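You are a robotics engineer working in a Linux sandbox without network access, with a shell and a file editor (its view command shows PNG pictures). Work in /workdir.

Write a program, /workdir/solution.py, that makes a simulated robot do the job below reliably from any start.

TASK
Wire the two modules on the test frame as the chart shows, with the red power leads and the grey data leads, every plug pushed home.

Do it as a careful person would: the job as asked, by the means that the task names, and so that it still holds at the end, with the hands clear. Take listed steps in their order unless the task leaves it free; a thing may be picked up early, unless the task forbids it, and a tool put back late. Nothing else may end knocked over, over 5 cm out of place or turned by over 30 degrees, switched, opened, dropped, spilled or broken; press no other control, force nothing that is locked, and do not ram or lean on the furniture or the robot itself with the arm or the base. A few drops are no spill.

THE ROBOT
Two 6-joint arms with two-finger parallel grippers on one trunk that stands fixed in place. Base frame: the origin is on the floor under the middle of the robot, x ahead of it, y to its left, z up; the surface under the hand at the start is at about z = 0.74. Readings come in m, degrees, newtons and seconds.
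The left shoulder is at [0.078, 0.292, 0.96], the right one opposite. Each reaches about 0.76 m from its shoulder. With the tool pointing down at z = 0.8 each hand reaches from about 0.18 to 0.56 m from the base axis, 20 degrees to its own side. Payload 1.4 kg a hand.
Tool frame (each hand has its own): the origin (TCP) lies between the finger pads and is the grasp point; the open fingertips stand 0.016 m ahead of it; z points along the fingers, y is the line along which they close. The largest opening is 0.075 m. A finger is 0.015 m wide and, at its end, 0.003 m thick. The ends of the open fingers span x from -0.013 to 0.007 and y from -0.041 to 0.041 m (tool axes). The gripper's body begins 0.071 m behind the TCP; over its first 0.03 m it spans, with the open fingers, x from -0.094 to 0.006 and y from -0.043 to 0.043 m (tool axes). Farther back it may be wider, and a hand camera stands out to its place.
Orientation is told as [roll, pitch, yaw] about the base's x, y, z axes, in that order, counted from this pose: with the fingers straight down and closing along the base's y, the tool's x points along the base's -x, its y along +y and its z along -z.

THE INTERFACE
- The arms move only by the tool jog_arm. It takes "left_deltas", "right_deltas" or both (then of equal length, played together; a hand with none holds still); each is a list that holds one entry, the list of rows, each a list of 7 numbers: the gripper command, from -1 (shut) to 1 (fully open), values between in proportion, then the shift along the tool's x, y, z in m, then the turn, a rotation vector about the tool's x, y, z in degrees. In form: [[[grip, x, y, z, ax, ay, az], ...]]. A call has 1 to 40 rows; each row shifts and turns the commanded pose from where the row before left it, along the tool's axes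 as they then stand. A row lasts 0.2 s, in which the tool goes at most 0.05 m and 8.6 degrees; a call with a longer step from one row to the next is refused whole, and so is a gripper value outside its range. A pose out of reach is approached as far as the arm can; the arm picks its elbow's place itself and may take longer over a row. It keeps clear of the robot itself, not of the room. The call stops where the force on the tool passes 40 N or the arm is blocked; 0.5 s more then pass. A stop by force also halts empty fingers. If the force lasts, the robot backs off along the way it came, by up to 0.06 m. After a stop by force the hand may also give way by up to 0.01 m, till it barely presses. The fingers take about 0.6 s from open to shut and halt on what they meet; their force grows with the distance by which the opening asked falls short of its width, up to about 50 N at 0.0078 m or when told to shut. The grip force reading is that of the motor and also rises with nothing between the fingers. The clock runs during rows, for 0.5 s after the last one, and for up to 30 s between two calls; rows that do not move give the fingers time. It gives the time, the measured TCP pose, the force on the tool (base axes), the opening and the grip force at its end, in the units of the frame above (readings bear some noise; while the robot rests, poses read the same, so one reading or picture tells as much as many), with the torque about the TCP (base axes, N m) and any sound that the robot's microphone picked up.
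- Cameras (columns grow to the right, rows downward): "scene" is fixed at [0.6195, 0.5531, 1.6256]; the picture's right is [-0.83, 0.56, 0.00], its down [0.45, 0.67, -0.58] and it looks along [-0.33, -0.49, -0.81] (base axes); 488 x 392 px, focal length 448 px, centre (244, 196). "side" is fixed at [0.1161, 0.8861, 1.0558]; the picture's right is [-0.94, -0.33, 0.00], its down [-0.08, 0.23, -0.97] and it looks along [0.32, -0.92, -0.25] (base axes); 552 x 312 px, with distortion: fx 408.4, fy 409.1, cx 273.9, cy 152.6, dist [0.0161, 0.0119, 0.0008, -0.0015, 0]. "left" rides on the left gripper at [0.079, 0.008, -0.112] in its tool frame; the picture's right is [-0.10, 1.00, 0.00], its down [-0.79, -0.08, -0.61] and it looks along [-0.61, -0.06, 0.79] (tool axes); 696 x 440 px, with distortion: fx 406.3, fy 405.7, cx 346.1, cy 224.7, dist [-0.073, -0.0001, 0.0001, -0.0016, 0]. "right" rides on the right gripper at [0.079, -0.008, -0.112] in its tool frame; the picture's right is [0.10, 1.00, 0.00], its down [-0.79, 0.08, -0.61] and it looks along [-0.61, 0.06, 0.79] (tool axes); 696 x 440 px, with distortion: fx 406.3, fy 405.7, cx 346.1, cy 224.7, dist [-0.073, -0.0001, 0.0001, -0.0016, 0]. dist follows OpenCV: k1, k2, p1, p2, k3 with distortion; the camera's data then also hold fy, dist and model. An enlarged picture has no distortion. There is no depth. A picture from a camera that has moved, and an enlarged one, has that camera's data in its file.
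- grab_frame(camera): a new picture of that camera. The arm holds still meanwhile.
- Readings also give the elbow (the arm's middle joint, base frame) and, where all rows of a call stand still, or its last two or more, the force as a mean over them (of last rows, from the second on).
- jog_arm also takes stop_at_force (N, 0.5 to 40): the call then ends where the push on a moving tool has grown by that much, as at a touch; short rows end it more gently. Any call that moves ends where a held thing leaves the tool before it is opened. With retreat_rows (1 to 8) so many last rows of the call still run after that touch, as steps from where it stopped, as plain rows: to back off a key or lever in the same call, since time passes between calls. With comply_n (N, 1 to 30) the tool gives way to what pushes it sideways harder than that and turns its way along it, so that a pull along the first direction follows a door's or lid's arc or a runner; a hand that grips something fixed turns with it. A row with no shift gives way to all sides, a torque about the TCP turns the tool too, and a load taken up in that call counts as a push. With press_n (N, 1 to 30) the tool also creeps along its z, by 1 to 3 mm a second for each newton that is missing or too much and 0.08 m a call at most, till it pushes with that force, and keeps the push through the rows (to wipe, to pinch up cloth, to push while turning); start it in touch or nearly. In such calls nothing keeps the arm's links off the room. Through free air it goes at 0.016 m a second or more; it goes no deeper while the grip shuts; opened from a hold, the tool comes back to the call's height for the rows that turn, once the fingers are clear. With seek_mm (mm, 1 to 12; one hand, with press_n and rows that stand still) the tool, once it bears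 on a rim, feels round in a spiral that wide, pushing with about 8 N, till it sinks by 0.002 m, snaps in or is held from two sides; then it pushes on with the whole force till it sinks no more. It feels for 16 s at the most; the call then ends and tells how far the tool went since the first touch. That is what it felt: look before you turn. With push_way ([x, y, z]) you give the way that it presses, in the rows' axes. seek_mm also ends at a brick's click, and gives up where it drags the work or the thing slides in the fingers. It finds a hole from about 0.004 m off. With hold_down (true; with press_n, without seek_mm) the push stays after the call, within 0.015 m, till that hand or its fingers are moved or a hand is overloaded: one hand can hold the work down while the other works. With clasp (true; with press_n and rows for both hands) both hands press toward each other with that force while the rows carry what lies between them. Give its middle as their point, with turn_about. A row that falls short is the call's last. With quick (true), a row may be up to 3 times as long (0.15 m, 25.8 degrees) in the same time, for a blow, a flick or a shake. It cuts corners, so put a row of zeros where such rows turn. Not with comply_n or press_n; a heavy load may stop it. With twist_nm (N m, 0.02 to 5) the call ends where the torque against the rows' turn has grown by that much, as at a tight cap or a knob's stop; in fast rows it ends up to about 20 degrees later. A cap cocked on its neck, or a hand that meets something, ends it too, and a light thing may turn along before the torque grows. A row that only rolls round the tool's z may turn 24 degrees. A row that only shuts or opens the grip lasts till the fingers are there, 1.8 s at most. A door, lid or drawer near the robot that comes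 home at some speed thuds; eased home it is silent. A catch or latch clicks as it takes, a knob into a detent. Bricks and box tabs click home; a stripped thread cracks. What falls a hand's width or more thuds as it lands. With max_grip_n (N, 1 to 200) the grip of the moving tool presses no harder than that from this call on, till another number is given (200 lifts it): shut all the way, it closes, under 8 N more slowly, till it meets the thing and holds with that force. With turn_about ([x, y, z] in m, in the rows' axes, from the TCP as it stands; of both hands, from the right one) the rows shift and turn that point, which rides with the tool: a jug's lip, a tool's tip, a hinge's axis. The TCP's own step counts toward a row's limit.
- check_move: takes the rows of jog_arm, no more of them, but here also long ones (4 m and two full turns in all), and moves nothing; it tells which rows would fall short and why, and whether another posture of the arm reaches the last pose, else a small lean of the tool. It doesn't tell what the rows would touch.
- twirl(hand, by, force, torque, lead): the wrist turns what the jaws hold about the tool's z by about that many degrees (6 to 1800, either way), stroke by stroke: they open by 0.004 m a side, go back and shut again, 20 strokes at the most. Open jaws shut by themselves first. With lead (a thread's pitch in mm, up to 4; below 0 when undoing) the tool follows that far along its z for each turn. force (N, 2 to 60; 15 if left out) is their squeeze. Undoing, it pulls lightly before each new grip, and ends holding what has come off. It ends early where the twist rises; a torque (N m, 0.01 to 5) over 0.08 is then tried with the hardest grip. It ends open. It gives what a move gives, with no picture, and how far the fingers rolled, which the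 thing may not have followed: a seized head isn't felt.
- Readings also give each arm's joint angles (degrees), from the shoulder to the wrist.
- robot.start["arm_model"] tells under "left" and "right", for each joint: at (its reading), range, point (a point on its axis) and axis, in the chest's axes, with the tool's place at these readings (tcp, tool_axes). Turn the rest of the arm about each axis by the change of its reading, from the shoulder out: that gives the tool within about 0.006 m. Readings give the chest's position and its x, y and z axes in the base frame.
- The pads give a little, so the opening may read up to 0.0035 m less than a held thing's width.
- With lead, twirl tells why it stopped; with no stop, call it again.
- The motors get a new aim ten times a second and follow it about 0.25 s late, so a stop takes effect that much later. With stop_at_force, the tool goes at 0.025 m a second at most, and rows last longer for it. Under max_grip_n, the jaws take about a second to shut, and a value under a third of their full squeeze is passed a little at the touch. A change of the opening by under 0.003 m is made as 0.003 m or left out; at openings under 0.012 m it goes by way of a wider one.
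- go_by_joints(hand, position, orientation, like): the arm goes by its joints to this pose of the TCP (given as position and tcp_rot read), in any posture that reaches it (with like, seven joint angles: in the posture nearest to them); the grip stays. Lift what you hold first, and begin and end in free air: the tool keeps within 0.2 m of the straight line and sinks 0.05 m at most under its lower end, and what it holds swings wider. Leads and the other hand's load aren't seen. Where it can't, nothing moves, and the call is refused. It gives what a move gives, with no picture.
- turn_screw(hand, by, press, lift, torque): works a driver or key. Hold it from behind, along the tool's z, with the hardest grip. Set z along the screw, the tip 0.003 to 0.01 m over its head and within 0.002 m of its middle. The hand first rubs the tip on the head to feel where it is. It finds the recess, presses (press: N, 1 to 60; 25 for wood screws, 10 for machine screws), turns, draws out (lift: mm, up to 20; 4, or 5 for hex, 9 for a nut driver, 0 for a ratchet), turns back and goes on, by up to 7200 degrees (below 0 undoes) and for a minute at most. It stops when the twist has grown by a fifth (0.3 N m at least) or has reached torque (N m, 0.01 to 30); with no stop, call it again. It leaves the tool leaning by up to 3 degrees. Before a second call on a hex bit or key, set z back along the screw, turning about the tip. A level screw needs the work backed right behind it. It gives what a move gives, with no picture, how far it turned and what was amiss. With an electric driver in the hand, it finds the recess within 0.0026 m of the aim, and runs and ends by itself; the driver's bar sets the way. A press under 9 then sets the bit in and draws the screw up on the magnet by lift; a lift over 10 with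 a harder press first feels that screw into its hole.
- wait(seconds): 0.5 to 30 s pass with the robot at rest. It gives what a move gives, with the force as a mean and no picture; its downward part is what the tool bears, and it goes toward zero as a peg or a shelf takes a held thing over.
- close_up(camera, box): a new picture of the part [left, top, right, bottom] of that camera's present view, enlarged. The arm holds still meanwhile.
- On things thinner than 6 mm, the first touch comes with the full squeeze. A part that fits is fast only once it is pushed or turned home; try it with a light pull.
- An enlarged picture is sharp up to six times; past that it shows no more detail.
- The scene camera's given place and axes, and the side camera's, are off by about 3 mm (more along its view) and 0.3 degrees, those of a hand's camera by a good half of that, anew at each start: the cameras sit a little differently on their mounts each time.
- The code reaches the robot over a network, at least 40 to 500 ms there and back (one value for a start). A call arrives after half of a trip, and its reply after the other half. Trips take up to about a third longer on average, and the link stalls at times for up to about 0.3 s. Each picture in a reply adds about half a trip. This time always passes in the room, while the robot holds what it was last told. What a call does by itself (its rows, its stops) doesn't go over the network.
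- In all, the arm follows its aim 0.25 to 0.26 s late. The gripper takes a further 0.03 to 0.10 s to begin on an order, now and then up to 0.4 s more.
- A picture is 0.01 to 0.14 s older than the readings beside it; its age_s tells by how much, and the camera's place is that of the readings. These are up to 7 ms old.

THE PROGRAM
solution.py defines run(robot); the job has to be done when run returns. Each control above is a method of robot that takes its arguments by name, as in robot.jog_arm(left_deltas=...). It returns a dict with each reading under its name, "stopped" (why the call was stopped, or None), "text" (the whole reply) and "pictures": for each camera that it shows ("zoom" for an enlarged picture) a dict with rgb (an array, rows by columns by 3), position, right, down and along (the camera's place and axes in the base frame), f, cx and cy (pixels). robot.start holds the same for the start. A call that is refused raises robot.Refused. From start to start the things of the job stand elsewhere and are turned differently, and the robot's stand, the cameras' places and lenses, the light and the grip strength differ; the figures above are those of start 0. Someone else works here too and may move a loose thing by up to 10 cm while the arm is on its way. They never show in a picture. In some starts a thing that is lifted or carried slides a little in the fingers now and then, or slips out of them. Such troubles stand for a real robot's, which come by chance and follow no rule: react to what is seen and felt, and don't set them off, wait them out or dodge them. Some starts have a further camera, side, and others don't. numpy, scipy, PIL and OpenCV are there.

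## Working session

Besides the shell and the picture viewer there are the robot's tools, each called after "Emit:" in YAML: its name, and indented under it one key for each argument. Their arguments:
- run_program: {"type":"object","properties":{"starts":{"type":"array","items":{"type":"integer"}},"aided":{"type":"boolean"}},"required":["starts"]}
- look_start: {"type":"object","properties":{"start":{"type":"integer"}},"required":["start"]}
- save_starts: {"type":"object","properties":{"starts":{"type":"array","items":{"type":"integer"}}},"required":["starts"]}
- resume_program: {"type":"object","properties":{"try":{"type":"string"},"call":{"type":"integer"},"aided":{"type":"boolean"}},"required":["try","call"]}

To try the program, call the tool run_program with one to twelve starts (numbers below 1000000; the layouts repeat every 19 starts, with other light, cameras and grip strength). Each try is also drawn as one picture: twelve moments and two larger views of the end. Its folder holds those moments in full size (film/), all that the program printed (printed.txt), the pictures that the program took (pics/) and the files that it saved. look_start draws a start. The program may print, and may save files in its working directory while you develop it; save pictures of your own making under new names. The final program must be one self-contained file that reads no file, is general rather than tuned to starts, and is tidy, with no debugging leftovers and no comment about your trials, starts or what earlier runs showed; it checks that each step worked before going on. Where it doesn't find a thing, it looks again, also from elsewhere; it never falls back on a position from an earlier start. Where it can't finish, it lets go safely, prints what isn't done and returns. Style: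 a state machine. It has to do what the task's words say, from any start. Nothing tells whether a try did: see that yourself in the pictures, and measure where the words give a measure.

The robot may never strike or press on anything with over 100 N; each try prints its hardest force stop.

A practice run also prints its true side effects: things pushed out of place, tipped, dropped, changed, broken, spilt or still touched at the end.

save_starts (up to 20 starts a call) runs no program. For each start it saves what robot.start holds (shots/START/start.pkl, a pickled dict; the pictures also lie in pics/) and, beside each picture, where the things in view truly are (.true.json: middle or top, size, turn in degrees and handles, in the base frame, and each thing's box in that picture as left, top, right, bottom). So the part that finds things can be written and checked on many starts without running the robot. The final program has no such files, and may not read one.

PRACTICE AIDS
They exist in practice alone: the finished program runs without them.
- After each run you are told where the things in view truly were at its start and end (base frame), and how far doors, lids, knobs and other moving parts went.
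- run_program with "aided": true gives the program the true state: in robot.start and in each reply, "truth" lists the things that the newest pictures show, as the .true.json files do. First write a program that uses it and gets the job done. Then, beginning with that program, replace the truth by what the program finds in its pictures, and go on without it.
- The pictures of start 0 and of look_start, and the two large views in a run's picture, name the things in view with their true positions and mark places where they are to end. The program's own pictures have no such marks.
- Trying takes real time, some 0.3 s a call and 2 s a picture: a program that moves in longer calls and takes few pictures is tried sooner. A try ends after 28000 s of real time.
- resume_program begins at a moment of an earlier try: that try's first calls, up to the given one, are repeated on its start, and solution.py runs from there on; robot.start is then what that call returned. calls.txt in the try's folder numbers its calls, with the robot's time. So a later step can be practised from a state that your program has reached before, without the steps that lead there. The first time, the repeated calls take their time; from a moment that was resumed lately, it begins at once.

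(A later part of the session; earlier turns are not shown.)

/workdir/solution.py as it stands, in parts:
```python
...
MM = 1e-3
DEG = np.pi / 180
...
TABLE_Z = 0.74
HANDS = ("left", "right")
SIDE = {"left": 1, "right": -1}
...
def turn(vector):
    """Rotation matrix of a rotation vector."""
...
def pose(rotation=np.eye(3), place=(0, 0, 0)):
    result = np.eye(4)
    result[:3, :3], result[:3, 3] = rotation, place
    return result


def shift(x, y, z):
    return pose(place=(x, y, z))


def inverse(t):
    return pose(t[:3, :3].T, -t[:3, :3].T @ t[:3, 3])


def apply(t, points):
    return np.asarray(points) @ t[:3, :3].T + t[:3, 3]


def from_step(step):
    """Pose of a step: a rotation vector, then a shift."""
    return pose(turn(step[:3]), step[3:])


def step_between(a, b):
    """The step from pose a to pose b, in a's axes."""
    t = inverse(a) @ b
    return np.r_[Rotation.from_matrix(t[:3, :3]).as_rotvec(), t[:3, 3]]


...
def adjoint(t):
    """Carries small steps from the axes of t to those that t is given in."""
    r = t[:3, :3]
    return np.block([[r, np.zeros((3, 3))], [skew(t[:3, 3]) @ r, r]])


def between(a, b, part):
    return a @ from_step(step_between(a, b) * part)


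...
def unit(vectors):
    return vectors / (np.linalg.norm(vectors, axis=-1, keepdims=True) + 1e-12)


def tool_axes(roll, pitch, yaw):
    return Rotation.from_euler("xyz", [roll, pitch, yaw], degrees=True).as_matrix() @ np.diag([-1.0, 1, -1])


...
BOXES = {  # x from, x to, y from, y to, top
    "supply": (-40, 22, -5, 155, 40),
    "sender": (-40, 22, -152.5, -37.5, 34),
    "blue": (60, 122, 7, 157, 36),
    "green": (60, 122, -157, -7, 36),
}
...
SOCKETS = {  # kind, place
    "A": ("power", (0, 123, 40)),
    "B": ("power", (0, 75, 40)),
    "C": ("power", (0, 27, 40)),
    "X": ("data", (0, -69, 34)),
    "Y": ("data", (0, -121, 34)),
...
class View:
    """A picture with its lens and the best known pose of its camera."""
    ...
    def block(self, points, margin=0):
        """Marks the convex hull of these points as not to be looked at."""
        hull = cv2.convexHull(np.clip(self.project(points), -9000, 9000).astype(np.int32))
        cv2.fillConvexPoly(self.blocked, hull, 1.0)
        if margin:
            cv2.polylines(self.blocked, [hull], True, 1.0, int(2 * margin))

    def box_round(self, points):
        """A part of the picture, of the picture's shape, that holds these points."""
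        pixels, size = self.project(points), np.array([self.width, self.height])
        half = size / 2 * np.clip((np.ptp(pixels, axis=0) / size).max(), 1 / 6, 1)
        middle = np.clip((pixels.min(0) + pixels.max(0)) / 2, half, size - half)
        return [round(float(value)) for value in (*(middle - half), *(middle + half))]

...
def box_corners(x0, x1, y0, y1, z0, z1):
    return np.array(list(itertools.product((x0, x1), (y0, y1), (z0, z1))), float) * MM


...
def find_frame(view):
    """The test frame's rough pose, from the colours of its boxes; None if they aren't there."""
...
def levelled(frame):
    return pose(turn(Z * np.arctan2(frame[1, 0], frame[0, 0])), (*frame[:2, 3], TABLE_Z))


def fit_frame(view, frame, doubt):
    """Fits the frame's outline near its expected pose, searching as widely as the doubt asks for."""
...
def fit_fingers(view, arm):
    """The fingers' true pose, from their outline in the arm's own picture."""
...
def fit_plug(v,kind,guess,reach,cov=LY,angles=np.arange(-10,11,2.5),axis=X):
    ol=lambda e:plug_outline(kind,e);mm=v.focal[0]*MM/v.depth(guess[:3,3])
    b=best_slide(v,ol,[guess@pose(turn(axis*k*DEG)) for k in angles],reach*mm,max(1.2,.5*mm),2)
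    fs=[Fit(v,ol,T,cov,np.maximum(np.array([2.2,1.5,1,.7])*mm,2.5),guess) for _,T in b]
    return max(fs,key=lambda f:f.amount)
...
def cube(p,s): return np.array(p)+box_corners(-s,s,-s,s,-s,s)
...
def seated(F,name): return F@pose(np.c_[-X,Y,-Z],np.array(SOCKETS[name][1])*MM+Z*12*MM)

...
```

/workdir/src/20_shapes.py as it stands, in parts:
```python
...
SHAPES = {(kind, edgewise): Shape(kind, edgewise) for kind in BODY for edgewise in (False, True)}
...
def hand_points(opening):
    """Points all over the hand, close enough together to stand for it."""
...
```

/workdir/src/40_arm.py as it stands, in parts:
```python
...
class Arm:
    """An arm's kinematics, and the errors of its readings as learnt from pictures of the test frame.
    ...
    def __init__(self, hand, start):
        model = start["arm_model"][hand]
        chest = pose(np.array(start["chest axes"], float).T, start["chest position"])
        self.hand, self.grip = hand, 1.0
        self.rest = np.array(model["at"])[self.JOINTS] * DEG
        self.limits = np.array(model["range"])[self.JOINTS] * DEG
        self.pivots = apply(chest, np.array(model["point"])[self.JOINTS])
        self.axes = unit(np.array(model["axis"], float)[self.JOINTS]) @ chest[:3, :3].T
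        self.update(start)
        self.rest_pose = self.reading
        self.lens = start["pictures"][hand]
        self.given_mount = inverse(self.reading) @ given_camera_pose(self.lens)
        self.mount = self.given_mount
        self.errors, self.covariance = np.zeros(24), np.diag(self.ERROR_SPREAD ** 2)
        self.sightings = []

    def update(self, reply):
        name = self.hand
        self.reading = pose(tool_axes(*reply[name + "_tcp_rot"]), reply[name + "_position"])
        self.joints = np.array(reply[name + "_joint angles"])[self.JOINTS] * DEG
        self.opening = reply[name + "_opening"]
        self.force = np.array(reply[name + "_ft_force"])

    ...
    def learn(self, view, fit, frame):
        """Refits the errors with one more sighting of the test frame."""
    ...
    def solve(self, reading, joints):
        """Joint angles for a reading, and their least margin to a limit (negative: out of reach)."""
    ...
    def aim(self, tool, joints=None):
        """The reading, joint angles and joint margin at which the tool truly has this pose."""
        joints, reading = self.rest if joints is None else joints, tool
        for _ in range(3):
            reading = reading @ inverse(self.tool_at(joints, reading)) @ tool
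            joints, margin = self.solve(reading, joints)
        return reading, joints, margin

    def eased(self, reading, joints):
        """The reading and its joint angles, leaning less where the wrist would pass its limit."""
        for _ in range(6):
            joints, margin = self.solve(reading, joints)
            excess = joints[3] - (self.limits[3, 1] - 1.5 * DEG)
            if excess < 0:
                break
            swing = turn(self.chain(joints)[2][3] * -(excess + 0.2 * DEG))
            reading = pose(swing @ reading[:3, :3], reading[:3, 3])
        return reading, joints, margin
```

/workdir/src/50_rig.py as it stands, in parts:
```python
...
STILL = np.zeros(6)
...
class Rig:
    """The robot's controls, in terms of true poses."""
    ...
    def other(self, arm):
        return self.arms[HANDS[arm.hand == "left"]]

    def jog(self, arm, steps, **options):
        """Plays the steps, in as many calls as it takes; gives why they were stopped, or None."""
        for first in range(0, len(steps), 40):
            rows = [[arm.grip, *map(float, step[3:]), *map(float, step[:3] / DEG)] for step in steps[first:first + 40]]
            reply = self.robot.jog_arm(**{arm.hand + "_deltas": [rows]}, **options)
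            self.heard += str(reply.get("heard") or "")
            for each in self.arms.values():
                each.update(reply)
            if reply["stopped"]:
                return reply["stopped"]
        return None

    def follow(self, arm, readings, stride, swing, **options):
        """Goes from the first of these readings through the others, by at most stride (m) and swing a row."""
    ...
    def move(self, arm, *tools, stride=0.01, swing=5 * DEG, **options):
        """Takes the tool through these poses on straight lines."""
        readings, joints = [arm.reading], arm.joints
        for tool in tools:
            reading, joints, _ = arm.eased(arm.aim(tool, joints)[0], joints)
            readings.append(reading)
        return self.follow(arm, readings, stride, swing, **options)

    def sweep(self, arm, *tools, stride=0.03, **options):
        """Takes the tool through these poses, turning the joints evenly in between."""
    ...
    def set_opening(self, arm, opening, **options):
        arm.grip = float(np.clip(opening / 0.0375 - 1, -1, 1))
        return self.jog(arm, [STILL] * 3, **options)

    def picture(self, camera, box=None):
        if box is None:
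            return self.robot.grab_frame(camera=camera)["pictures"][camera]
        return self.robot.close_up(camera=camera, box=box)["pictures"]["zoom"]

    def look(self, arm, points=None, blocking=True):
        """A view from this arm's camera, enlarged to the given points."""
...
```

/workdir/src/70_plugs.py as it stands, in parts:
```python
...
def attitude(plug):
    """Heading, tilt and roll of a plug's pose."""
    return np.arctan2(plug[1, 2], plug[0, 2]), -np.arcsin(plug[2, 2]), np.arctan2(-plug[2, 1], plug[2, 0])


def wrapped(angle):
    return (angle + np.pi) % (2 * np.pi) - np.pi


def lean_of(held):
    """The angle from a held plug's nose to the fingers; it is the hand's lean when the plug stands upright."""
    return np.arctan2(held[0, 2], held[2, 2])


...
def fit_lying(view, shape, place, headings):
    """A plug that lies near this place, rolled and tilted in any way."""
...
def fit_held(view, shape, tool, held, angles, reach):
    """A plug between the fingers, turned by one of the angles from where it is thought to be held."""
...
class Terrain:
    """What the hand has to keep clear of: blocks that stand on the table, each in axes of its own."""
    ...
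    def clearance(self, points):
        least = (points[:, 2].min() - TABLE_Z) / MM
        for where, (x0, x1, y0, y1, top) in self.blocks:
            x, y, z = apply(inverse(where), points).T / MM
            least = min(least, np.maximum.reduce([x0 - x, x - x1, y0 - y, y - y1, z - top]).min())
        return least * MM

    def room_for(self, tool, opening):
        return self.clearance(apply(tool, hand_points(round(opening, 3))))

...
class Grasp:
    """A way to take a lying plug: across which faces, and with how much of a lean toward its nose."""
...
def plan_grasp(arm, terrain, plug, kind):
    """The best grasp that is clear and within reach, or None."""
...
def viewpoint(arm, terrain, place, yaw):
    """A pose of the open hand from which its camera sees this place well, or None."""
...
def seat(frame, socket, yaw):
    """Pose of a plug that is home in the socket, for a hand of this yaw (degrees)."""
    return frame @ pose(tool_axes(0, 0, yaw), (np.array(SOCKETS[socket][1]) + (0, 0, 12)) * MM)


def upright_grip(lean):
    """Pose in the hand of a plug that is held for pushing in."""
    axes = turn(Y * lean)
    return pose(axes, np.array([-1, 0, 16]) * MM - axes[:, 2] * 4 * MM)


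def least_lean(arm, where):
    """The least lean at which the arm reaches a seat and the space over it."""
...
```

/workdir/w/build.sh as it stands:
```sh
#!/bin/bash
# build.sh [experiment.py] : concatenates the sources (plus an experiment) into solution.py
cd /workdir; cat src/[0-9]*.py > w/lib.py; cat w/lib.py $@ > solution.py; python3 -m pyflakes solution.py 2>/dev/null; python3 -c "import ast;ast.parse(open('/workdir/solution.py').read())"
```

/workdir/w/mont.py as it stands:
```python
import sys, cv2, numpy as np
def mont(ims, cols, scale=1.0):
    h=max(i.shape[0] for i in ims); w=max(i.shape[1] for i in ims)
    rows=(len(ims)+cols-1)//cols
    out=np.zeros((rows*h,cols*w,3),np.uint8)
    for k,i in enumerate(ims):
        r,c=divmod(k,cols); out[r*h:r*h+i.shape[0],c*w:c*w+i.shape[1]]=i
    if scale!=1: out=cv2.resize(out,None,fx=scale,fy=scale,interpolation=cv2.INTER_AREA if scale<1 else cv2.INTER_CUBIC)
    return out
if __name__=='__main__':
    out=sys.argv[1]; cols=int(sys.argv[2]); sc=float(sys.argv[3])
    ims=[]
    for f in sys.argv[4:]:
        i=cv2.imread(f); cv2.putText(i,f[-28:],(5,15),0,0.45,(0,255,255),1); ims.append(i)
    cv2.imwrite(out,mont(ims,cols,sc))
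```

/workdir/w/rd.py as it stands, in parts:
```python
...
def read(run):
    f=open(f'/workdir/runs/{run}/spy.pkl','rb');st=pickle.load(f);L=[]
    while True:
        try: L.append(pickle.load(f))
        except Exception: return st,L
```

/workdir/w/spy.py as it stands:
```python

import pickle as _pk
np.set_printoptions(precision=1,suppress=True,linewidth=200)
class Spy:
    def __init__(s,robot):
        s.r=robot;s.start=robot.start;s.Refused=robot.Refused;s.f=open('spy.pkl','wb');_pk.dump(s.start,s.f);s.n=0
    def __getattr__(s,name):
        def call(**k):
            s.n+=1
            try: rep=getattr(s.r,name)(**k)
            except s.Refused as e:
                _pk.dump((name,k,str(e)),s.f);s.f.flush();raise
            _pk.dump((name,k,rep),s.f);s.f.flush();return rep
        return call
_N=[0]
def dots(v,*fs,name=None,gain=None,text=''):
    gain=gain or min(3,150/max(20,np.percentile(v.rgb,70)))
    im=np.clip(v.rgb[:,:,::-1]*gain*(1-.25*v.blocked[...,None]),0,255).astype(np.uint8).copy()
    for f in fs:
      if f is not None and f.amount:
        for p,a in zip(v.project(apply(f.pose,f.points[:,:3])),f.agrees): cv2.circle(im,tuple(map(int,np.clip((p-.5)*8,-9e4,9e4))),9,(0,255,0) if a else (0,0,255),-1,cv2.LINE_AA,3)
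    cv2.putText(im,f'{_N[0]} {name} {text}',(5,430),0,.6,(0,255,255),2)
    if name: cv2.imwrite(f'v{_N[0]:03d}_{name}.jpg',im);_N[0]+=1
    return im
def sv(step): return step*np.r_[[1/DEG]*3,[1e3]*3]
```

```bash
cd /workdir; python3 - <<'E'
p='src/40_arm.py';s=open(p).read()
i=s.index('    def eased')
s=s[:i]+'''    def eased(self, reading, joints):
        """The reading, its joint angles and margin, leaning outward where the arm or the wrist needs it."""
        for _ in range(10):
            found, margin = self.solve(reading, joints)
            stretched = margin == -1 or found[2] < 8 * DEG
            excess = 4 * DEG if stretched else found[3] - (self.limits[3, 1] - 1.5 * DEG)
            if excess < 0:
                break
            axis = unit(np.cross(reading[:3, 3] - self.pivots[0], Z))
            reading = pose(turn(axis * (excess + 0.3 * DEG)) @ reading[:3, :3], reading[:3, 3])
        return reading, found, margin


'''
s=s.replace("self.rest_pose = self.reading","self.rest_pose = self.command = self.reading")
open(p,'w').write(s)
p='src/50_rig.py';s=open(p).read()
s=s.replace('''                each.update(reply)
            if reply["stopped"]:
''','''                each.update(reply)
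            arm.command = functools.reduce(np.matmul, map(from_step, steps[first:first + 40]), arm.command)
            if reply["stopped"]:
                arm.command = arm.reading
''')
open(p,'w').write(s)
E
cat > src/90_job.py <<'E'
# ---------------------------------------------------------------- the job

# The chart's leads in the order of work, each with a free socket in which a plug can wait for the other hand.
WIRING = [("green OUT", "blue IN", "X"), ("C", "green 5 V", "B"), ("blue 5 V", "A", "B"), ("Y", "green IN", "X")]
OWN_HAND = {"power": "left", "data": "right"}
GRIP_CENTRE = np.array([-2, 0, 9.5]) * MM
NOSE_TIP = shift(0, 0, 20 * MM)
CALIBRATION_POSES = [((0, 0, 0), (-0.05, 0.04, 0.22)), ((0, 20, 0), (-0.04, 0.1, 0.12)),
                     ((0, -45, 0), (-0.02, 0.08, 0.12)), ((0, -45, 0), (0, -0.06, 0.12)),
                     ((0, 10, -40), (-0.02, 0.1, 0.16)), ((0, 0, 30), (-0.02, -0.05, 0.15))]


class Setback(Exception):
    """A step didn't work."""


class Job:
    """The state machine. Each state is a method that gives the next one."""

    def __init__(self, robot):
        self.rig = Rig(robot)
        self.frame = self.arm = self.shape = self.held = None
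        self.leads = list(WIRING)
        self.seated, self.used, self.loose, self.spare_lead = [], [], [], []
        self.setbacks = 0

    def run(self):
        state = self.calibrate
        while state:
            try:
                state = state()
            except Setback as setback:
                print("Setback:", setback)
                state = self.recover

    # ---- helpers

    @property
    def kind(self):
        return SOCKETS[self.leads[0][0]][0]

    @property
    def terrain(self):
        return Terrain(self.frame, self.seated, self.loose)

    def check(self, stopped):
        if stopped:
            raise Setback(stopped)

    def travel(self, goal, clearance, stride=0.03):
        """Takes the hand to a pose, passing over everything by the clearance."""
        arm, terrain = self.arm, self.terrain
        points = hand_points(round(arm.opening, 3))[::3]
        if self.held is not None:
            points = np.vstack([points, apply(self.held, self.shape.corners)])
        start = arm.tool
        lowest = max(start[2, 3], goal[2, 3])
        for level in lowest + np.arange(0, max(TABLE_Z + 0.26 - lowest, 0.001), 0.012):
            ends = [shift(0, 0, level - end[2, 3]) @ end for end in (start, goal)]
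            if all(terrain.clearance(apply(between(*ends, part), points) - Z * clearance) > 2 * MM
                   for part in np.linspace(0, 1, 11)):
                break
        self.check(self.rig.sweep(arm, *ends, goal, stride=stride))

    def park(self, arm):
        self.arm = arm
        place = (0.22, self.frame[1, 3] * 0.5 + 0.33 * SIDE[arm.hand], 1.02)
        self.travel(pose(tool_axes(0, 0, 0), place), 0.12, 0.04)

    def take_over(self, arm):
        """Makes this the working arm, with the other one out of its way."""
        if self.arm is not arm:
            self.park(self.arm)
            self.arm = arm

    def sight_frame(self):
        """Refits the arm's errors with a look at the test frame; tells whether it was seen well."""
        view = self.rig.look(self.arm)
        fit = fit_frame(view, self.frame, self.arm.doubt(self.frame))
        seen = fit is not None and fit.support > 0.4 and fit.amount > 20
        if seen:
            self.arm.learn(view, fit, self.frame)
        return seen

    def sight_held(self, angles, reach):
        """Refits the held plug's pose in the hand; gives the view, or None if the plug wasn't seen well."""
        arm = self.arm
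        view = self.rig.look(arm, cube(apply(arm.tool @ self.held, Z * 4 * MM), 26))
        fit = fit_held(view, self.shape, arm.tool, self.held, angles, reach)
        if fit is None or fit.support < 0.5:
            return None
        self.held = inverse(arm.tool) @ fit.pose
        return view

    def sight_miss(self):
        """The step from where the nose's tip is at home to where it is; None if it can't be seen."""
        view = self.sight_held((-3, 0, 3), 2)
        if view is None:
            return None
        plug = self.arm.tool @ self.held
        for hull in self.shape.hulls:
            view.block(apply(plug, hull), 4)
        fit = fit_frame(view, self.frame, self.arm.doubt(self.frame))
        frame = fit.pose if fit is not None and fit.support > 0.4 else self.frame
        return step_between(seat(frame, self.socket, self.yaw) @ NOSE_TIP, plug @ NOSE_TIP)

    def best_seat(self, arm, socket, edgewise):
        """The least lean at which the arm reaches the socket, and the hand's yaw for it."""
        yaws = (-90 * SIDE[arm.hand], 90 * SIDE[arm.hand]) if edgewise else (0,)
        return min(((least_lean(arm, seat(self.frame, socket, yaw)), yaw) for yaw in yaws), key=lambda way: way[0])

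    def loosen(self, force):
        self.rig.jog(self.arm, [STILL] * 5, max_grip_n=force)

    # ---- states

    def calibrate(self):
        """Finds the test frame, and learns how each arm's readings differ from the truth."""
        rig = self.rig
        self.frame = find_frame(View(rig.robot.start["pictures"]["scene"]))
        for arm in rig.arms.values():
            self.park(arm)
        view = View(rig.picture("scene"))
        rough = find_frame(view)
        view = View(rig.picture("scene", view.box_round(apply(rough, box_corners(-70, 140, -180, 180, 0, 40)))))
        doubt = np.diag(np.r_[0.3 * DEG, 0.3 * DEG, 2 * DEG, 8 * MM, 8 * MM, 2 * MM] ** 2)
        self.frame = levelled(fit_frame(view, rough, doubt).pose)
        for arm in rig.arms.values():
            self.take_over(arm)
            view = rig.look(arm, apply(arm.tool, box_corners(-20, 10, -62, 62, -20, 20)), blocking=False)
            arm.mount = inverse(fit_fingers(view, arm).pose) @ arm.camera
            arm.grip, side = -1.0, SIDE[arm.hand]
            for (roll, pitch, yaw), (x, y, z) in CALIBRATION_POSES:
                self.travel(self.frame @ pose(tool_axes(roll, pitch, yaw * side), (x, y * side, z)), 0.02, 0.04)
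                self.sight_frame()
        return self.choose

    def choose(self):
        """Decides what to do next for the lead in work."""
        if not self.leads:
            return self.finish
        self.missing = [socket for socket in self.leads[0][:2] if socket not in self.used]
        if not self.missing:
            self.leads, self.used = self.leads[1:], []
            return self.choose
        return self.unplug if len(self.used) == 2 else self.survey

    def survey(self):
        """Finds the loose plugs of the lead's kind, and picks the one to take."""
        self.take_over(self.rig.arms[OWN_HAND[self.kind]])
        count = 2 * sum(SOCKETS[lead[0]][0] == self.kind for lead in self.leads) - len(self.used)
        plugs = self.find_plugs(count)
        if len(plugs) < count:
            raise Setback(f"found only {len(plugs)} of {count} loose {self.kind} plugs")
        self.place, self.heading = plugs.pop(pick_plug(plugs, self.frame, self.spare_lead))
        self.loose = plugs
        if count == 4:
            self.spare_lead = [plug for k, plug in enumerate(plugs) if k != mate_of((self.place, self.heading), plugs)]
        return self.inspect

    def inspect(self):
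        """Takes a close look at the plug and plans the grasp."""
        arm, terrain, shape = self.arm, self.terrain, SHAPES[self.kind, False]
        tool = viewpoint(arm, terrain, self.place, np.clip(wrapped(self.heading - np.pi), -60 * DEG, 60 * DEG))
        if tool is None:
            raise Setback("no view of the plug")
        arm.grip = 1.0
        self.travel(tool, 0.05)
        view = self.rig.look(arm, cube(self.place, 30))
        fit = fit_lying(view, shape, self.place, self.heading + np.arange(-24, 25, 12) * DEG)
        if fit is None or fit.support < 0.6:
            raise Setback("the plug isn't where it was seen")
        self.plug = fit.pose
        self.grasp = plan_grasp(arm, terrain, self.plug, self.kind)
        if self.grasp is None:
            raise Setback("no clear grasp of the plug")
        return self.take

    def take(self):
        """Looks again from just above, closes the fingers on the plug and lifts it."""
        rig, arm, grasp = self.rig, self.arm, self.grasp
        arm.grip = float(grasp.opening / 0.0375 - 1)
        self.travel(shift(0, 0, 0.022) @ grasp.tool, 0.005, 0.02)
        view = rig.look(arm, cube(self.plug[:3, 3], 26))
        tries = [self.plug @ pose(turn(X * angle * DEG)) for angle in (-4, 0, 4)]
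        level = pose(self.plug[:3, :3].T)
        covariance = adjoint(level) @ np.diag(np.r_[3 * DEG, 3 * DEG, 5 * DEG, 5 * MM, 5 * MM, 0.5 * MM] ** 2) @ adjoint(level).T
        fit = fit_plug(view, SHAPES[self.kind, False], tries, 6, covariance, self.plug)
        if fit is None or fit.support < 0.55:
            raise Setback("the plug isn't where it was seen")
        grasp = plan_grasp(arm, self.terrain, fit.pose, self.kind)
        if grasp is None or grasp.shape is not self.grasp.shape:
            grasp = Grasp(fit.pose, self.kind, self.grasp.quarter, self.grasp.lean, self.grasp.depth)
        self.grasp = grasp
        self.check(rig.move(arm, shift(0, 0, 0.016) @ grasp.tool, shift(0, 0, 0.003) @ grasp.tool, stride=0.006))
        rig.move(arm, grasp.tool, stride=0.003, stop_at_force=10)
        rig.set_opening(arm, 0, max_grip_n=200)
        self.shape, self.held = grasp.shape, inverse(arm.tool) @ grasp.plug
        self.check(rig.move(arm, shift(0, 0, 0.025) @ arm.tool))
        if abs(arm.opening + 1 * MM - self.shape.width) > 2.5 * MM:
            raise Setback("the plug isn't held by its faces")
        self.sight_held(range(-15, 16, 5), 5)
        return self.assign

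    def assign(self):
        """Picks the socket for the plug in the hand."""
        first, _, spare = self.leads[0]
        far_in = not self.used and abs(SOCKETS[first][1][1]) < 60
        for self.socket in ([] if far_in else self.missing) + [spare]:
            self.least_lean, self.yaw = self.best_seat(self.arm, self.socket, self.shape.edgewise)
            if self.least_lean <= 22 * DEG:
                break
        return self.pivot

    def pivot(self):
        """Turns the loosely held plug in the fingers, by its nose against the side of a box."""
        rig, arm, terrain = self.rig, self.arm, self.terrain
        lean, wanted = lean_of(self.held), max(self.least_lean + 6 * DEG, 14 * DEG)
        way = np.sign(lean - wanted)
        across, _, along = apply(inverse(self.held), GRIP_CENTRE)
        length, half = 20 * MM - along, self.shape.nose[0] * MM - way * across
        first = min(abs(lean - wanted), 40 * DEG)

        def station(wall, swing, pitch, away, depth):
            offset = (way * (away + length * np.sin(swing) + half * np.cos(swing)), 0,
                      length * np.cos(swing) - half * np.sin(swing) - depth)
            return self.frame @ pose(tool_axes(0, pitch / DEG, 0), wall * MM + offset) @ shift(*-GRIP_CENTRE)

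        def stations(wall):
            return [station(wall, first, way * first - lean, 3 * MM, 7 * MM)] + [
                station(wall, first * max(0, 1 - k / 4), way * first - lean + (lean - way * first - wanted)
                        * np.clip((k - 3) / 3, 0, 1), 0, max(7 - k, 4) * MM) for k in range(1, 9)]

        walls = [np.array([x1 if way > 0 else x0, y, top]) for x0, x1, y0, y1, top in
                 map(BOXES.get, ("supply", "sender") if way > 0 else ("blue", "green"))
                 for y in np.arange(y0 + 14, y1 - 12, 8)]
        here = apply(inverse(self.frame), arm.tool[:3, 3]) / MM
        for wall in sorted(walls, key=lambda wall: abs(wall[1] - here[1])):
            path = stations(wall)
            if all(terrain.room_for(tool, self.shape.width) > 3 * MM and arm.aim(tool)[2] > 3 * DEG
                   for tool in path[::4]):
                break
        else:
            raise Setback("no free wall to turn the plug against")
        self.travel(shift(0, 0, 0.022) @ path[0], 0.012, 0.02)
        self.sight_frame()
        self.check(rig.move(arm, shift(0, 0, 0.004) @ path[0], stride=0.006))
        self.check(rig.move(arm, path[0]))
        self.loosen(1)
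        arm.command = arm.reading
        for tool in path[1:]:
            self.check(rig.move(arm, tool, stride=0.003, swing=3 * DEG))
        self.loosen(200)
        self.check(rig.follow(arm, [arm.command, arm.reading], 0.01, 5 * DEG))
        self.held = upright_grip(wanted)
        self.check(rig.move(arm, shift(way * 0.004, 0, 0.002) @ arm.tool, shift(way * 0.004, 0, 0.03) @ arm.tool))
        return self.present

    def present(self):
        """Brings the plug over its socket, and checks how it stands in the fingers."""
        where = seat(self.frame, self.socket, self.yaw)
        self.travel(shift(0, 0, 0.025) @ where @ inverse(self.held), 0.012, 0.02)
        self.sight_frame()
        if not self.sight_held(range(-30, 31, 5), 6):
            raise Setback("the plug in the hand can't be made out")
        if not self.least_lean - 3 * DEG <= lean_of(self.held) <= max(self.least_lean + 12 * DEG, 30 * DEG):
            return self.pivot
        return self.insert

    def insert(self):
        """Sets the nose into the hole by sight and pushes the plug home."""
        rig, arm = self.rig, self.arm
        tip = seat(self.frame, self.socket, self.yaw) @ NOSE_TIP

        def tool(height):
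            return shift(0, 0, height * MM) @ tip @ inverse(self.held @ NOSE_TIP)

        self.check(rig.move(arm, tool(14)))
        self.sight_miss()
        for _ in range(10):
            self.check(rig.move(arm, tool(12), stride=0.005))
            self.check(rig.move(arm, tool(7), stride=0.002))
            miss = self.sight_miss()
            if miss is None:
                raise Setback("the plug in the hand can't be made out")
            if np.abs(miss[3:5]).max() < 1.1 * MM:
                rig.heard, down = "", (arm.tool[:3, :3].T @ -Z).tolist()
                rig.jog(arm, [STILL] * 8, press_n=28, push_way=down)
                rig.jog(arm, [STILL] * 4, press_n=1, push_way=down)
                if "snap" in rig.heard:
                    return self.release
                miss = self.sight_miss()
            if miss is not None:
                tip = tip @ from_step(-0.6 * miss * (1, 1, 1, 1, 1, 0))
            self.check(rig.move(arm, shift(0, 0, 0.004) @ arm.tool, stride=0.005))
        raise Setback("the plug doesn't go in")

    def release(self):
        """Lets go of the seated plug and draws back from it."""
        rig, arm = self.rig, self.arm
        self.seated.append(self.socket)
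        self.used.append(self.socket)
        rig.set_opening(arm, self.shape.width + 16 * MM)
        self.held = None
        back = unit(arm.tool[:3, 0] * (1, 1, 0))
        self.check(rig.move(arm, pose(place=0.01 * (back + Z)) @ arm.tool, pose(place=0.035 * (back + Z)) @ arm.tool))
        print(f"A {self.kind} plug is home in {self.socket}.")
        return self.choose

    def unplug(self):
        """Takes the waiting plug from the free socket, with the hand that best reaches its own socket."""
        rig, spare, self.socket, self.yaw = self.rig, self.leads[0][2], self.missing[0], 0
        leans = {hand: max(self.best_seat(arm, socket, False)[0] for socket in (spare, self.socket))
                 for hand, arm in rig.arms.items()}
        arm = rig.arms[min(leans, key=leans.get)]
        self.take_over(arm)
        self.least_lean, self.shape = leans[arm.hand], SHAPES[self.kind, False]
        held, where = upright_grip(max(self.least_lean + 3 * DEG, 10 * DEG)), seat(self.frame, spare, 0)
        tool = where @ inverse(held)
        arm.grip = float((self.shape.width + 16 * MM) / 0.0375 - 1)
        self.travel(shift(-0.03, 0, 0.012) @ tool, 0.06)
        self.sight_frame()
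        self.check(rig.move(arm, shift(0, 0, 0.002) @ tool, stride=0.006))
        self.check(rig.move(arm, tool))
        rig.set_opening(arm, 0, max_grip_n=200)
        if abs(arm.opening + 1 * MM - self.shape.width) > 2.5 * MM:
            raise Setback("the plug isn't held by its faces")
        self.held, rig.heard = inverse(arm.tool) @ where, ""
        rig.move(arm, shift(0, 0, 0.03) @ arm.tool, stride=0.003)
        if "pop" not in rig.heard:
            raise Setback("the plug doesn't come out")
        self.seated.remove(spare)
        self.used.remove(spare)
        return self.present

    def recover(self):
        return None

    def finish(self):
        self.park(self.arm)
        print("All leads are plugged in.")


def run(robot):
    Job(robot).run()
E
cat > src/80_find.py <<'E'
# ---------------------------------------------------------------- finding loose plugs

def unlike_a_pair(one, other):
    """How far (mm) two plugs, each a place and a heading, are from lying side by side like those of one lead."""
    turned = wrapped(one[1] - other[1])
    along, across, _ = turn(-Z * (other[1] + turned / 2)) @ (one[0] - other[0]) / MM
    return np.linalg.norm([along, abs(across) - 42, 0.3 * turned / DEG])


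def mate_of(plug, others):
    """Which of three plugs is this one's mate, if both leads lie as they were put down."""
    return int(np.argmin([unlike_a_pair(plug, others[k]) + unlike_a_pair(others[k - 1], others[k - 2])
                          for k in range(3)]))


def pick_plug(plugs, frame, spare_lead):
    """Which plug to take: the mate of the one that is home, or else the one nearest to the frame's middle."""
    if len(plugs) == 3:
        def misfit(pair):
            moved = min(sum(np.linalg.norm(now[0] - then[0]) for now, then in zip(pair, order))
                        for order in (spare_lead, spare_lead[::-1]))
            return unlike_a_pair(*pair) + min(0.5 * moved / MM, 15)
        return int(np.argmin([misfit((plugs[k - 1], plugs[k - 2])) for k in range(3)]))
    return int(np.argmin([abs(apply(inverse(frame), place)[1]) for place, _ in plugs]))


E
cat > w/dev.py <<'E'

# ---- development wrappers
import time as _t, sys as _sys
_LOG=open('log.txt','w');_J=[None]
def log(*a): print('[%d]'%_J[0].rig.robot.n,*a,file=_LOG,flush=True)
def _wrap(name,after):
    f=globals()[name]
    def g(*a,**k):
        t=_t.process_time();r=f(*a,**k);after(r,_t.process_time()-t,*a,**k);return r
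    globals()[name]=g
def _a_frame(f,t,v,F,d):
    if f is None: log('  frame none');dots(v,name='frame');return
    log('  frame',_N[0],sv(step_between(F,f.pose)),'%.2f %d'%(f.support,f.amount));dots(v,f,name='frame',text='%.2f'%f.support)
def _a_plug(f,t,v,shape,C,*a,**k):
    if f is None: log('  plug none');dots(v,name='plug');return
    log('  plug',_N[0],f.pose[:3,3]*1e3,np.array(attitude(f.pose))/DEG,'%.2f %d %.1fs'%(f.support,f.amount,t));dots(v,f,name='plug',text='%.2f'%f.support)
def _a_held(f,t,v,shape,tool,*a):
    if f is not None: H=inverse(tool)@f.pose;log('  held lean %.1f'%(lean_of(H)/DEG),H[:3,3]*1e3,'open %.1f'%(_J[0].arm.opening*1e3))
def _a_grasp(g,t,*a): log('  grasp',g and (g.quarter,g.lean,g.depth,round(g.roll/DEG)),'%.1fs'%t)
_wrap('fit_frame',_a_frame);_wrap('fit_plug',_a_plug);_wrap('fit_held',_a_held);_wrap('plan_grasp',_a_grasp)
def _method(cls,name,before=None,after=None):
    f=getattr(cls,name)
    def g(s,*a,**k):
        if before: before(s,*a,**k)
        r=f(s,*a,**k)
        if after: after(s,r,*a,**k)
        return r
    g.__name__=name;setattr(cls,name,g)
STATES='choose survey inspect take assign pivot present insert release unplug recover finish'.split()
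def _enter(name):
    def f(s):
        log(name,s.arm and s.arm.hand,getattr(s,'socket',''))
        if name in('choose','pivot','present','insert','inspect','survey'):
            d={k:v for k,v in s.__dict__.items() if k!='rig'};_pk.dump((name,_plain(d),_plain(s.rig.arms),_N[0]),open('state%d.pkl'%s.rig.robot.n,'wb'))
    return f
def _plain(o):
    if isinstance(o,Arm): return('Arm',o.hand,o.__dict__)
    if isinstance(o,Shape): return('Shape',o.kind,o.edgewise)
    if isinstance(o,Grasp): return None
    if isinstance(o,dict): return{k:_plain(v) for k,v in o.items()}
    return o
for _n in STATES: _method(Job,_n,_enter(_n))
_method(Job,'sight_miss',after=lambda s,r:log('  miss',None if r is None else sv(r),s.arm.force))
def _a_jog(s,r,arm,steps,**k):
    if r or k or np.abs(arm.force).max()>8: log('  jog',{a:b for a,b in k.items() if a!='push_way'},arm.force,'%.1f'%(arm.opening*1e3),s.heard,(r or '')[:110])
_method(Rig,'jog',after=_a_jog)
def _b_release(s): pass
def _snapshot(s,r=None):
    v=View(s.rig.robot.start['pictures']['scene']);v=View(s.rig.picture('scene',v.box_round(apply(s.frame,box_corners(-120,220,-330,330,0,100)))));dots(v,name='scene')
def truth_plugs(s,count):
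    arm=s.arm;found={}
    for p in((.22,.30,1.0),(.34,.30,1.0),(.22,.15,1.0)):
        arm.grip=-1.;s.travel(pose(tool_axes(0,8,0),(p[0],s.frame[1,3]*.5+p[1]*SIDE[arm.hand],p[2])),.1,.04)
        rep=s.rig.robot.grab_frame(camera=arm.hand);dots(View(rep['pictures'][arm.hand]),name='over')
        for t in rep['truth']:
            if t['name']==s.kind+' plug':
                c=np.array(t['centre']);h=(t['yaw']-90)*DEG
                if all(np.linalg.norm(c-seat(s.frame,k,0)[:3,3])>.015 for k in s.seated):
                    if all(np.linalg.norm(c-o[0])>.012 for o in found.values()): found[tuple(c)]=(c,h);log('  truth',c,t['yaw'],t['tilt'])
        if len(found)>=count: break
    _snapshot(s)
    return list(found.values())
if not hasattr(Job,'find_plugs'): Job.find_plugs=truth_plugs
RESUME=None
def run(robot):
    if RESUME is None: j=_J[0]=Job(Spy(robot));j.run()
    else:
        import rd
        name,d,arms,n=_pk.load(open('/workdir/runs/%s/state%d.pkl'%RESUME,'rb'));j=_J[0]=Job.__new__(Job);r=j.rig=Rig.__new__(Rig);r.robot=Spy(robot);r.robot.n=RESUME[1];r.heard='';r.arms={}
        r.robot.start=_pk.load(open('/workdir/shots/0/start.pkl','rb'))
        for h in HANDS: a=r.arms[h]=Arm.__new__(Arm);a.__dict__=arms[h][2]
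        for k,v in d.items(): setattr(j,k,r.arms[v[1]] if isinstance(v,tuple) and v[:1]==('Arm',) else SHAPES[v[1:]] if isinstance(v,tuple) and v[:1]==('Shape',) else v)
        j.calibrate=getattr(j,name);j.run()
    _snapshot(j)
E
sed -i '/import rd/d' w/dev.py
cat > w/b <<'E'
#!/bin/bash
# b [run call] : builds the development version, resumed from a saved state if given
cd /workdir; w/build.sh w/spy.py w/dev.py $EXTRA
if [ -n "$1" ]; then echo "RESUME=('$1',$2)" >> solution.py; fi
E
chmod +x w/b; w/b
```

```text
(no output)
```

Emit:
run_program:
  starts: [0]
  aided: true

```text
start 0: the program ran to its end; ended at 105 s after 64 calls; force stops 0; side effects: tw grey1 a is still touched; picture: runs/023_start0/film.png
truly, at the start (base frame, m): red power lead middle [0.411, 0.375, 0.743]; power plug middle [0.296, 0.388, 0.746], turned -86.0 degrees; power plug middle [0.299, 0.346, 0.746], turned -86.0 degrees; red power lead middle [0.39, 0.228, 0.743]; power plug middle [0.293, 0.249, 0.746], turned -116.0 degrees; power plug middle [0.274, 0.212, 0.746], turned -116.0 degrees; grey data lead middle [0.495, -0.204, 0.743]; data plug middle [0.387, -0.182, 0.746], turned -99.0 degrees; data plug middle [0.381, -0.223, 0.746], turned -99.0 degrees; grey data lead middle [0.336, -0.208, 0.744]; data plug middle [0.247, -0.153, 0.746], turned -64.0 degrees; data plug middle [0.266, -0.19, 0.746], turned -64.0 degrees; wiring chart middle [0.71, -0.032, 0.873], turned -102.0 degrees
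truly, at the end (base frame, m): red power lead middle [0.411, 0.375, 0.743]; power plug middle [0.296, 0.388, 0.746], turned -86.0 degrees; power plug middle [0.299, 0.346, 0.746], turned -86.0 degrees; red power lead middle [0.39, 0.228, 0.743]; power plug middle [0.293, 0.249, 0.746], turned -116.0 degrees; power plug middle [0.274, 0.212, 0.746], turned -116.0 degrees; grey data lead middle [0.495, -0.202, 0.743]; data plug middle [0.387, -0.18, 0.746], turned -100.0 degrees; data plug middle [0.385, -0.209, 0.746], turned -108.0 degrees; grey data lead middle [0.464, -0.169, 0.778]; data plug middle [0.481, -0.089, 0.821], turned -90.0 degrees; data plug middle [0.338, -0.174, 0.747], turned -48.0 degrees; wiring chart middle [0.71, -0.032, 0.873], turned -102.0 degrees
Setback: no free wall to turn the plug against
```

```bash
cd /workdir/runs/023_start0; cut -c1-170 log.txt; python3 ../../w/mont.py ../../w/a.png 3 .7 $(ls v*.jpg | tail -9)
```

```text
[4]   frame 0 [  0.2   0.    0.   -4.3 -12.8  -4.3] 0.98 281
[8]   frame 1 [  1.2   4.1   3.2 -13.4  17.9  -3.9] 0.97 250
[10]   frame 2 [ 0.6  0.5 -0.1 -0.2  0.1  0.6] 0.97 80
[12]   frame 3 [ 0.1  0.2  0.  -0.1  0.8 -1.8] 0.94 211
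[14]   frame 4 [-0.1 -0.   0.2  0.4  0.5 -0.1] 0.96 155
[16]   frame 5 [ 0.1 -0.  -0.   0.1  1.1  0.3] 0.99 125
[18]   frame 6 [-0.2  0.1 -0.1 -1.2 -1.3 -0.1] 0.98 187
[22]   frame 7 [ -2.8   0.7  -0.5  -0.9 -17.4   0.4] 0.96 235
[24]   frame 8 [-0.8  0.6  0.4 -2.1 -0.4 -1.1] 0.99 102
[26]   frame 9 [-0.5  0.3 -0.6  0.  -2.1 -2.4] 0.95 209
[28]   frame 10 [ 0.1 -0.1 -0.1 -0.8  0.  -0.1] 0.95 159
[30]   frame 11 [-0.1  0.1 -0.1  2.1 -1.4  0. ] 0.99 131
[32]   frame 12 [ 0.2  0.   0.1 -0.7  0.9  0. ] 0.97 183
[32] choose right 
[32] survey right 
[34]   truth [ 0.4 -0.2  0.7] -99.0 90
[34]   truth [ 0.4 -0.2  0.7] -99.0 90
[34]   truth [ 0.2 -0.2  0.7] -64.0 90
[34]   truth [ 0.3 -0.2  0.7] -64.0 90
[35] inspect right 
[37]   plug 15 [ 246.4 -153.9  744.5] [-153.5    2.     0.1] 0.89 109 0.3s
[37]   plug 16 [ 246.4 -153.9  744.6] [-153.5    1.9    0.2] 0.88 108 0.1s
[37]   grasp (0, 20, 2.5, 0) 0.0s
[37] take right 
[39]   plug 17 [ 246.3 -154.8  744.7] [-153.8    2.2   -0.3] 0.96 112 0.3s
[39]   grasp (0, 20, 2.5, 0) 0.1s
[41]   jog {'stop_at_force': 10} [ 0.1 -0.2  1.3] 37.8  
[42]   jog {'max_grip_n': 200} [ 1.1  0.5 -0.3] 25.2  
[44]   plug 18 [ 246.3 -153.9  770.4] [-153.4   -3.5   -0.5] 0.92 77 0.3s
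[44]   held lean 75.7 [-3.4  0.  12.4] open 25.2
[44] assign right 
[44] pivot right green OUT
[46]   frame 19 [-0.1 -0.1  0.   0.3 -0.2 -0.1] 0.86 131
[49]   jog {'max_grip_n': 1} [-0.9  0.   0.5] 25.8  
[58]   jog {'max_grip_n': 200} [-0.6  0.   0.1] 25.0  
[60] present right green OUT
[62]   frame 20 [-0.2 -0.2 -0.2  1.7 -1.2 -0.4] 0.95 89
[63]   plug 21 [462.4 -93.2 822.4] [   3.4   67.8 -177.7] 0.65 36 0.2s
[63]   held lean -7.9 [ 3.6 -1.1  3.4] open 25.0
[63] pivot right green OUT
[63] recover right green OUT
```

View /workdir/w/a.png

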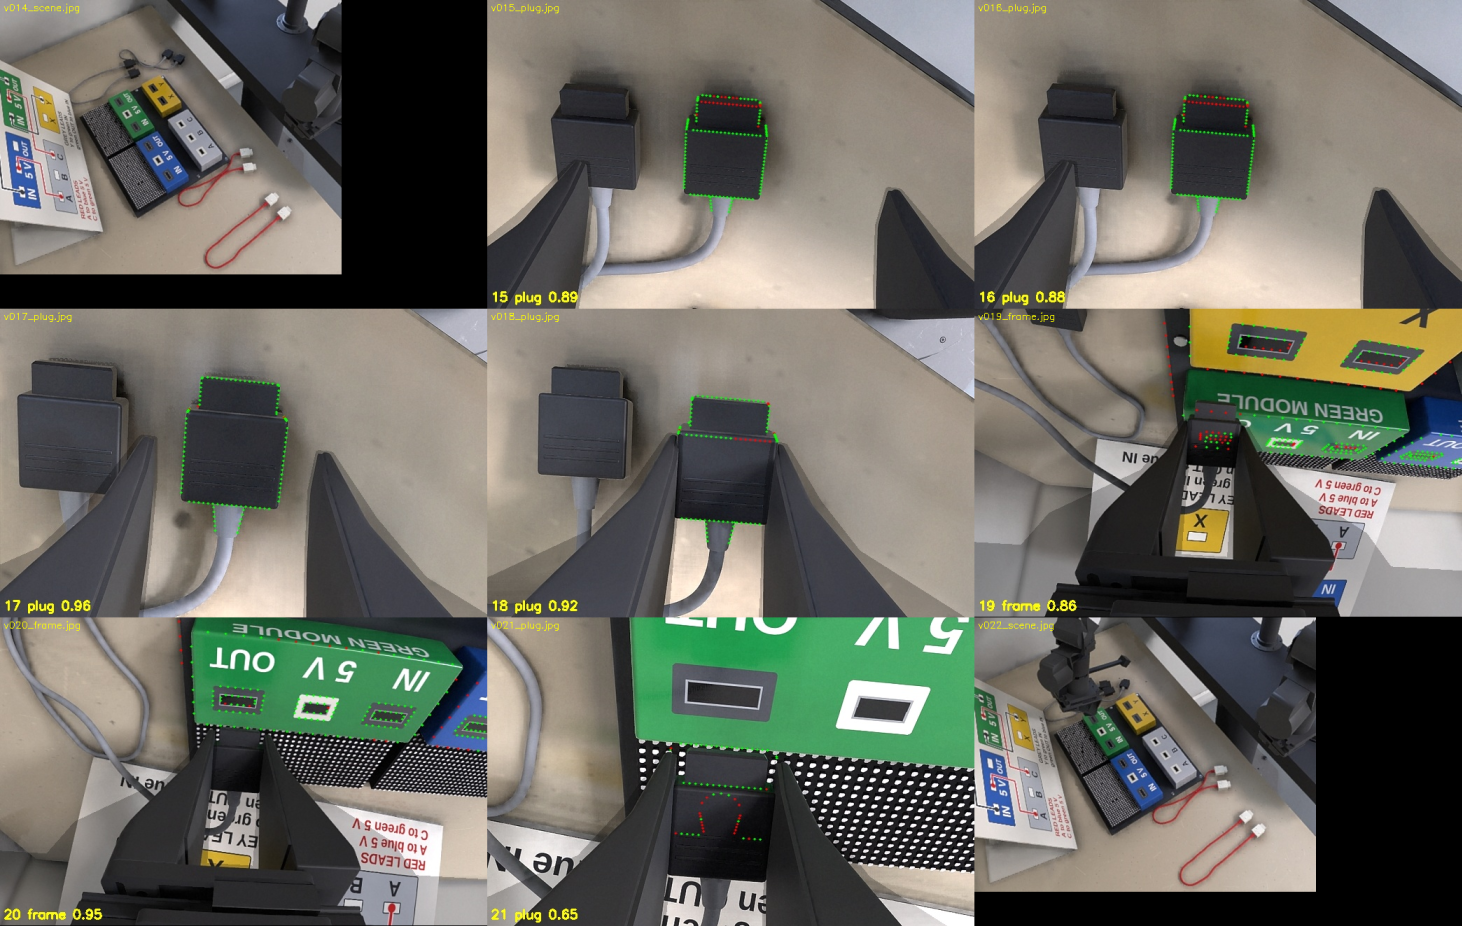

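```bash
cd /workdir; cat > w/x1.py <<'E'

def _obs(s,r,arm,*tools,**k):
    if k.get('stride')==.003:
        j=_J[0];c=apply(inverse(j.frame)@arm.tool,GRIP_CENTRE)*1e3;w=apply(inverse(j.frame)@tools[-1],GRIP_CENTRE)*1e3
        log('  at',c,'want',w,arm.force,'pitch %.1f'%(np.arcsin(-arm.tool[0,2])/DEG))
        v=View(s.robot.start['pictures']['side']);dots(View(s.picture('side',v.box_round(cube(arm.tool[:3,3],20)))),name='side')
_method(Rig,'move',after=_obs)
Job.present=lambda s:None
E
EXTRA=w/x1.py w/b 023_start0 44
```

```text
(no output)
```

Emit:
resume_program:
  try: "023_start0"
  call: 44

```text
start 0: the program crashed; ended at 76 s after 0 calls; force stops 0; side effects: tw grey1 a is still touched; picture: runs/024_start0/film.png
truly, at the start (base frame, m): red power lead middle [0.411, 0.375, 0.743]; power plug middle [0.296, 0.388, 0.746], turned -86.0 degrees; power plug middle [0.299, 0.346, 0.746], turned -86.0 degrees; red power lead middle [0.39, 0.228, 0.743]; power plug middle [0.293, 0.249, 0.746], turned -116.0 degrees; power plug middle [0.274, 0.212, 0.746], turned -116.0 degrees; grey data lead middle [0.495, -0.204, 0.743]; data plug middle [0.387, -0.182, 0.746], turned -99.0 degrees; data plug middle [0.381, -0.223, 0.746], turned -99.0 degrees; grey data lead middle [0.336, -0.208, 0.744]; data plug middle [0.247, -0.153, 0.746], turned -64.0 degrees; data plug middle [0.266, -0.19, 0.746], turned -64.0 degrees; wiring chart middle [0.71, -0.032, 0.873], turned -102.0 degrees
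truly, at the end (base frame, m): red power lead middle [0.411, 0.375, 0.743]; power plug middle [0.296, 0.388, 0.746], turned -86.0 degrees; power plug middle [0.299, 0.346, 0.746], turned -86.0 degrees; red power lead middle [0.39, 0.228, 0.743]; power plug middle [0.293, 0.249, 0.746], turned -116.0 degrees; power plug middle [0.274, 0.212, 0.746], turned -116.0 degrees; grey data lead middle [0.495, -0.204, 0.743]; data plug middle [0.387, -0.182, 0.746], turned -99.0 degrees; data plug middle [0.381, -0.223, 0.746], turned -99.0 degrees; grey data lead middle [0.334, -0.208, 0.753]; data plug middle [0.248, -0.152, 0.771], turned -64.0 degrees; data plug middle [0.264, -0.191, 0.749], turned -63.0 degrees; hub board middle [0.435, 0.625, 0.75], turned -87.0 degrees
Traceback (most recent call last):
  File "solution.py", line 1358, in run
    j.calibrate=getattr(j,name);j.run()
                                ~~~~~^^
  File "solution.py", line 947, in run
    state = state()
  File "solution.py", line 1310, in g
    if before: before(s,*a,**k)
               ~~~~~~^^^^^^^^^^
  File "solution.py", line 1320, in f
    d={k:v for k,v in s.__dict__.items() if k!='rig'};_pk.dump((name,_plain(d),_plain(s.rig.arms),_N[0]),open('state%d.pkl'%s.rig.robot.n,'wb'))
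                                                      ~~~~~~~~^^^^^^^^^^^^^^^^^^^^^^^^^^^^^^^^^^^^^^^^^^^^^^^^^^^^^^^^^^^^^^^^^^^^^^^^^^^^^^^^^^
_pickle.PicklingError: Can't pickle <class '<run_path>.Job'>: import of module '<run_path>' failed
```

```bash
cd /workdir/runs/024_start0; cut -c1-170 log.txt; python3 ../../w/mont.py ../../w/a.png 4 .7 v*side.jpg
```

```text
[44] pivot right green OUT[ WARN:0@0.011] global loadsave.cpp:275 findDecoder imread_('v*side.jpg'): can't open/read file: check file path/integrity
Traceback (most recent call last):
  File "/workdir/runs/024_start0/../../w/mont.py", line 15, in <module>
    cv2.imwrite(out,mont(ims,cols,sc))
                    ~~~~^^^^^^^^^^^^^
  File "/workdir/runs/024_start0/../../w/mont.py", line 3, in mont
    h=max(i.shape[0] for i in ims); w=max(i.shape[1] for i in ims)
  File "/workdir/runs/024_start0/../../w/mont.py", line 3, in <genexpr>
    h=max(i.shape[0] for i in ims); w=max(i.shape[1] for i in ims)
          ^^^^^^^
AttributeError: 'NoneType' object has no attribute 'shape'
```

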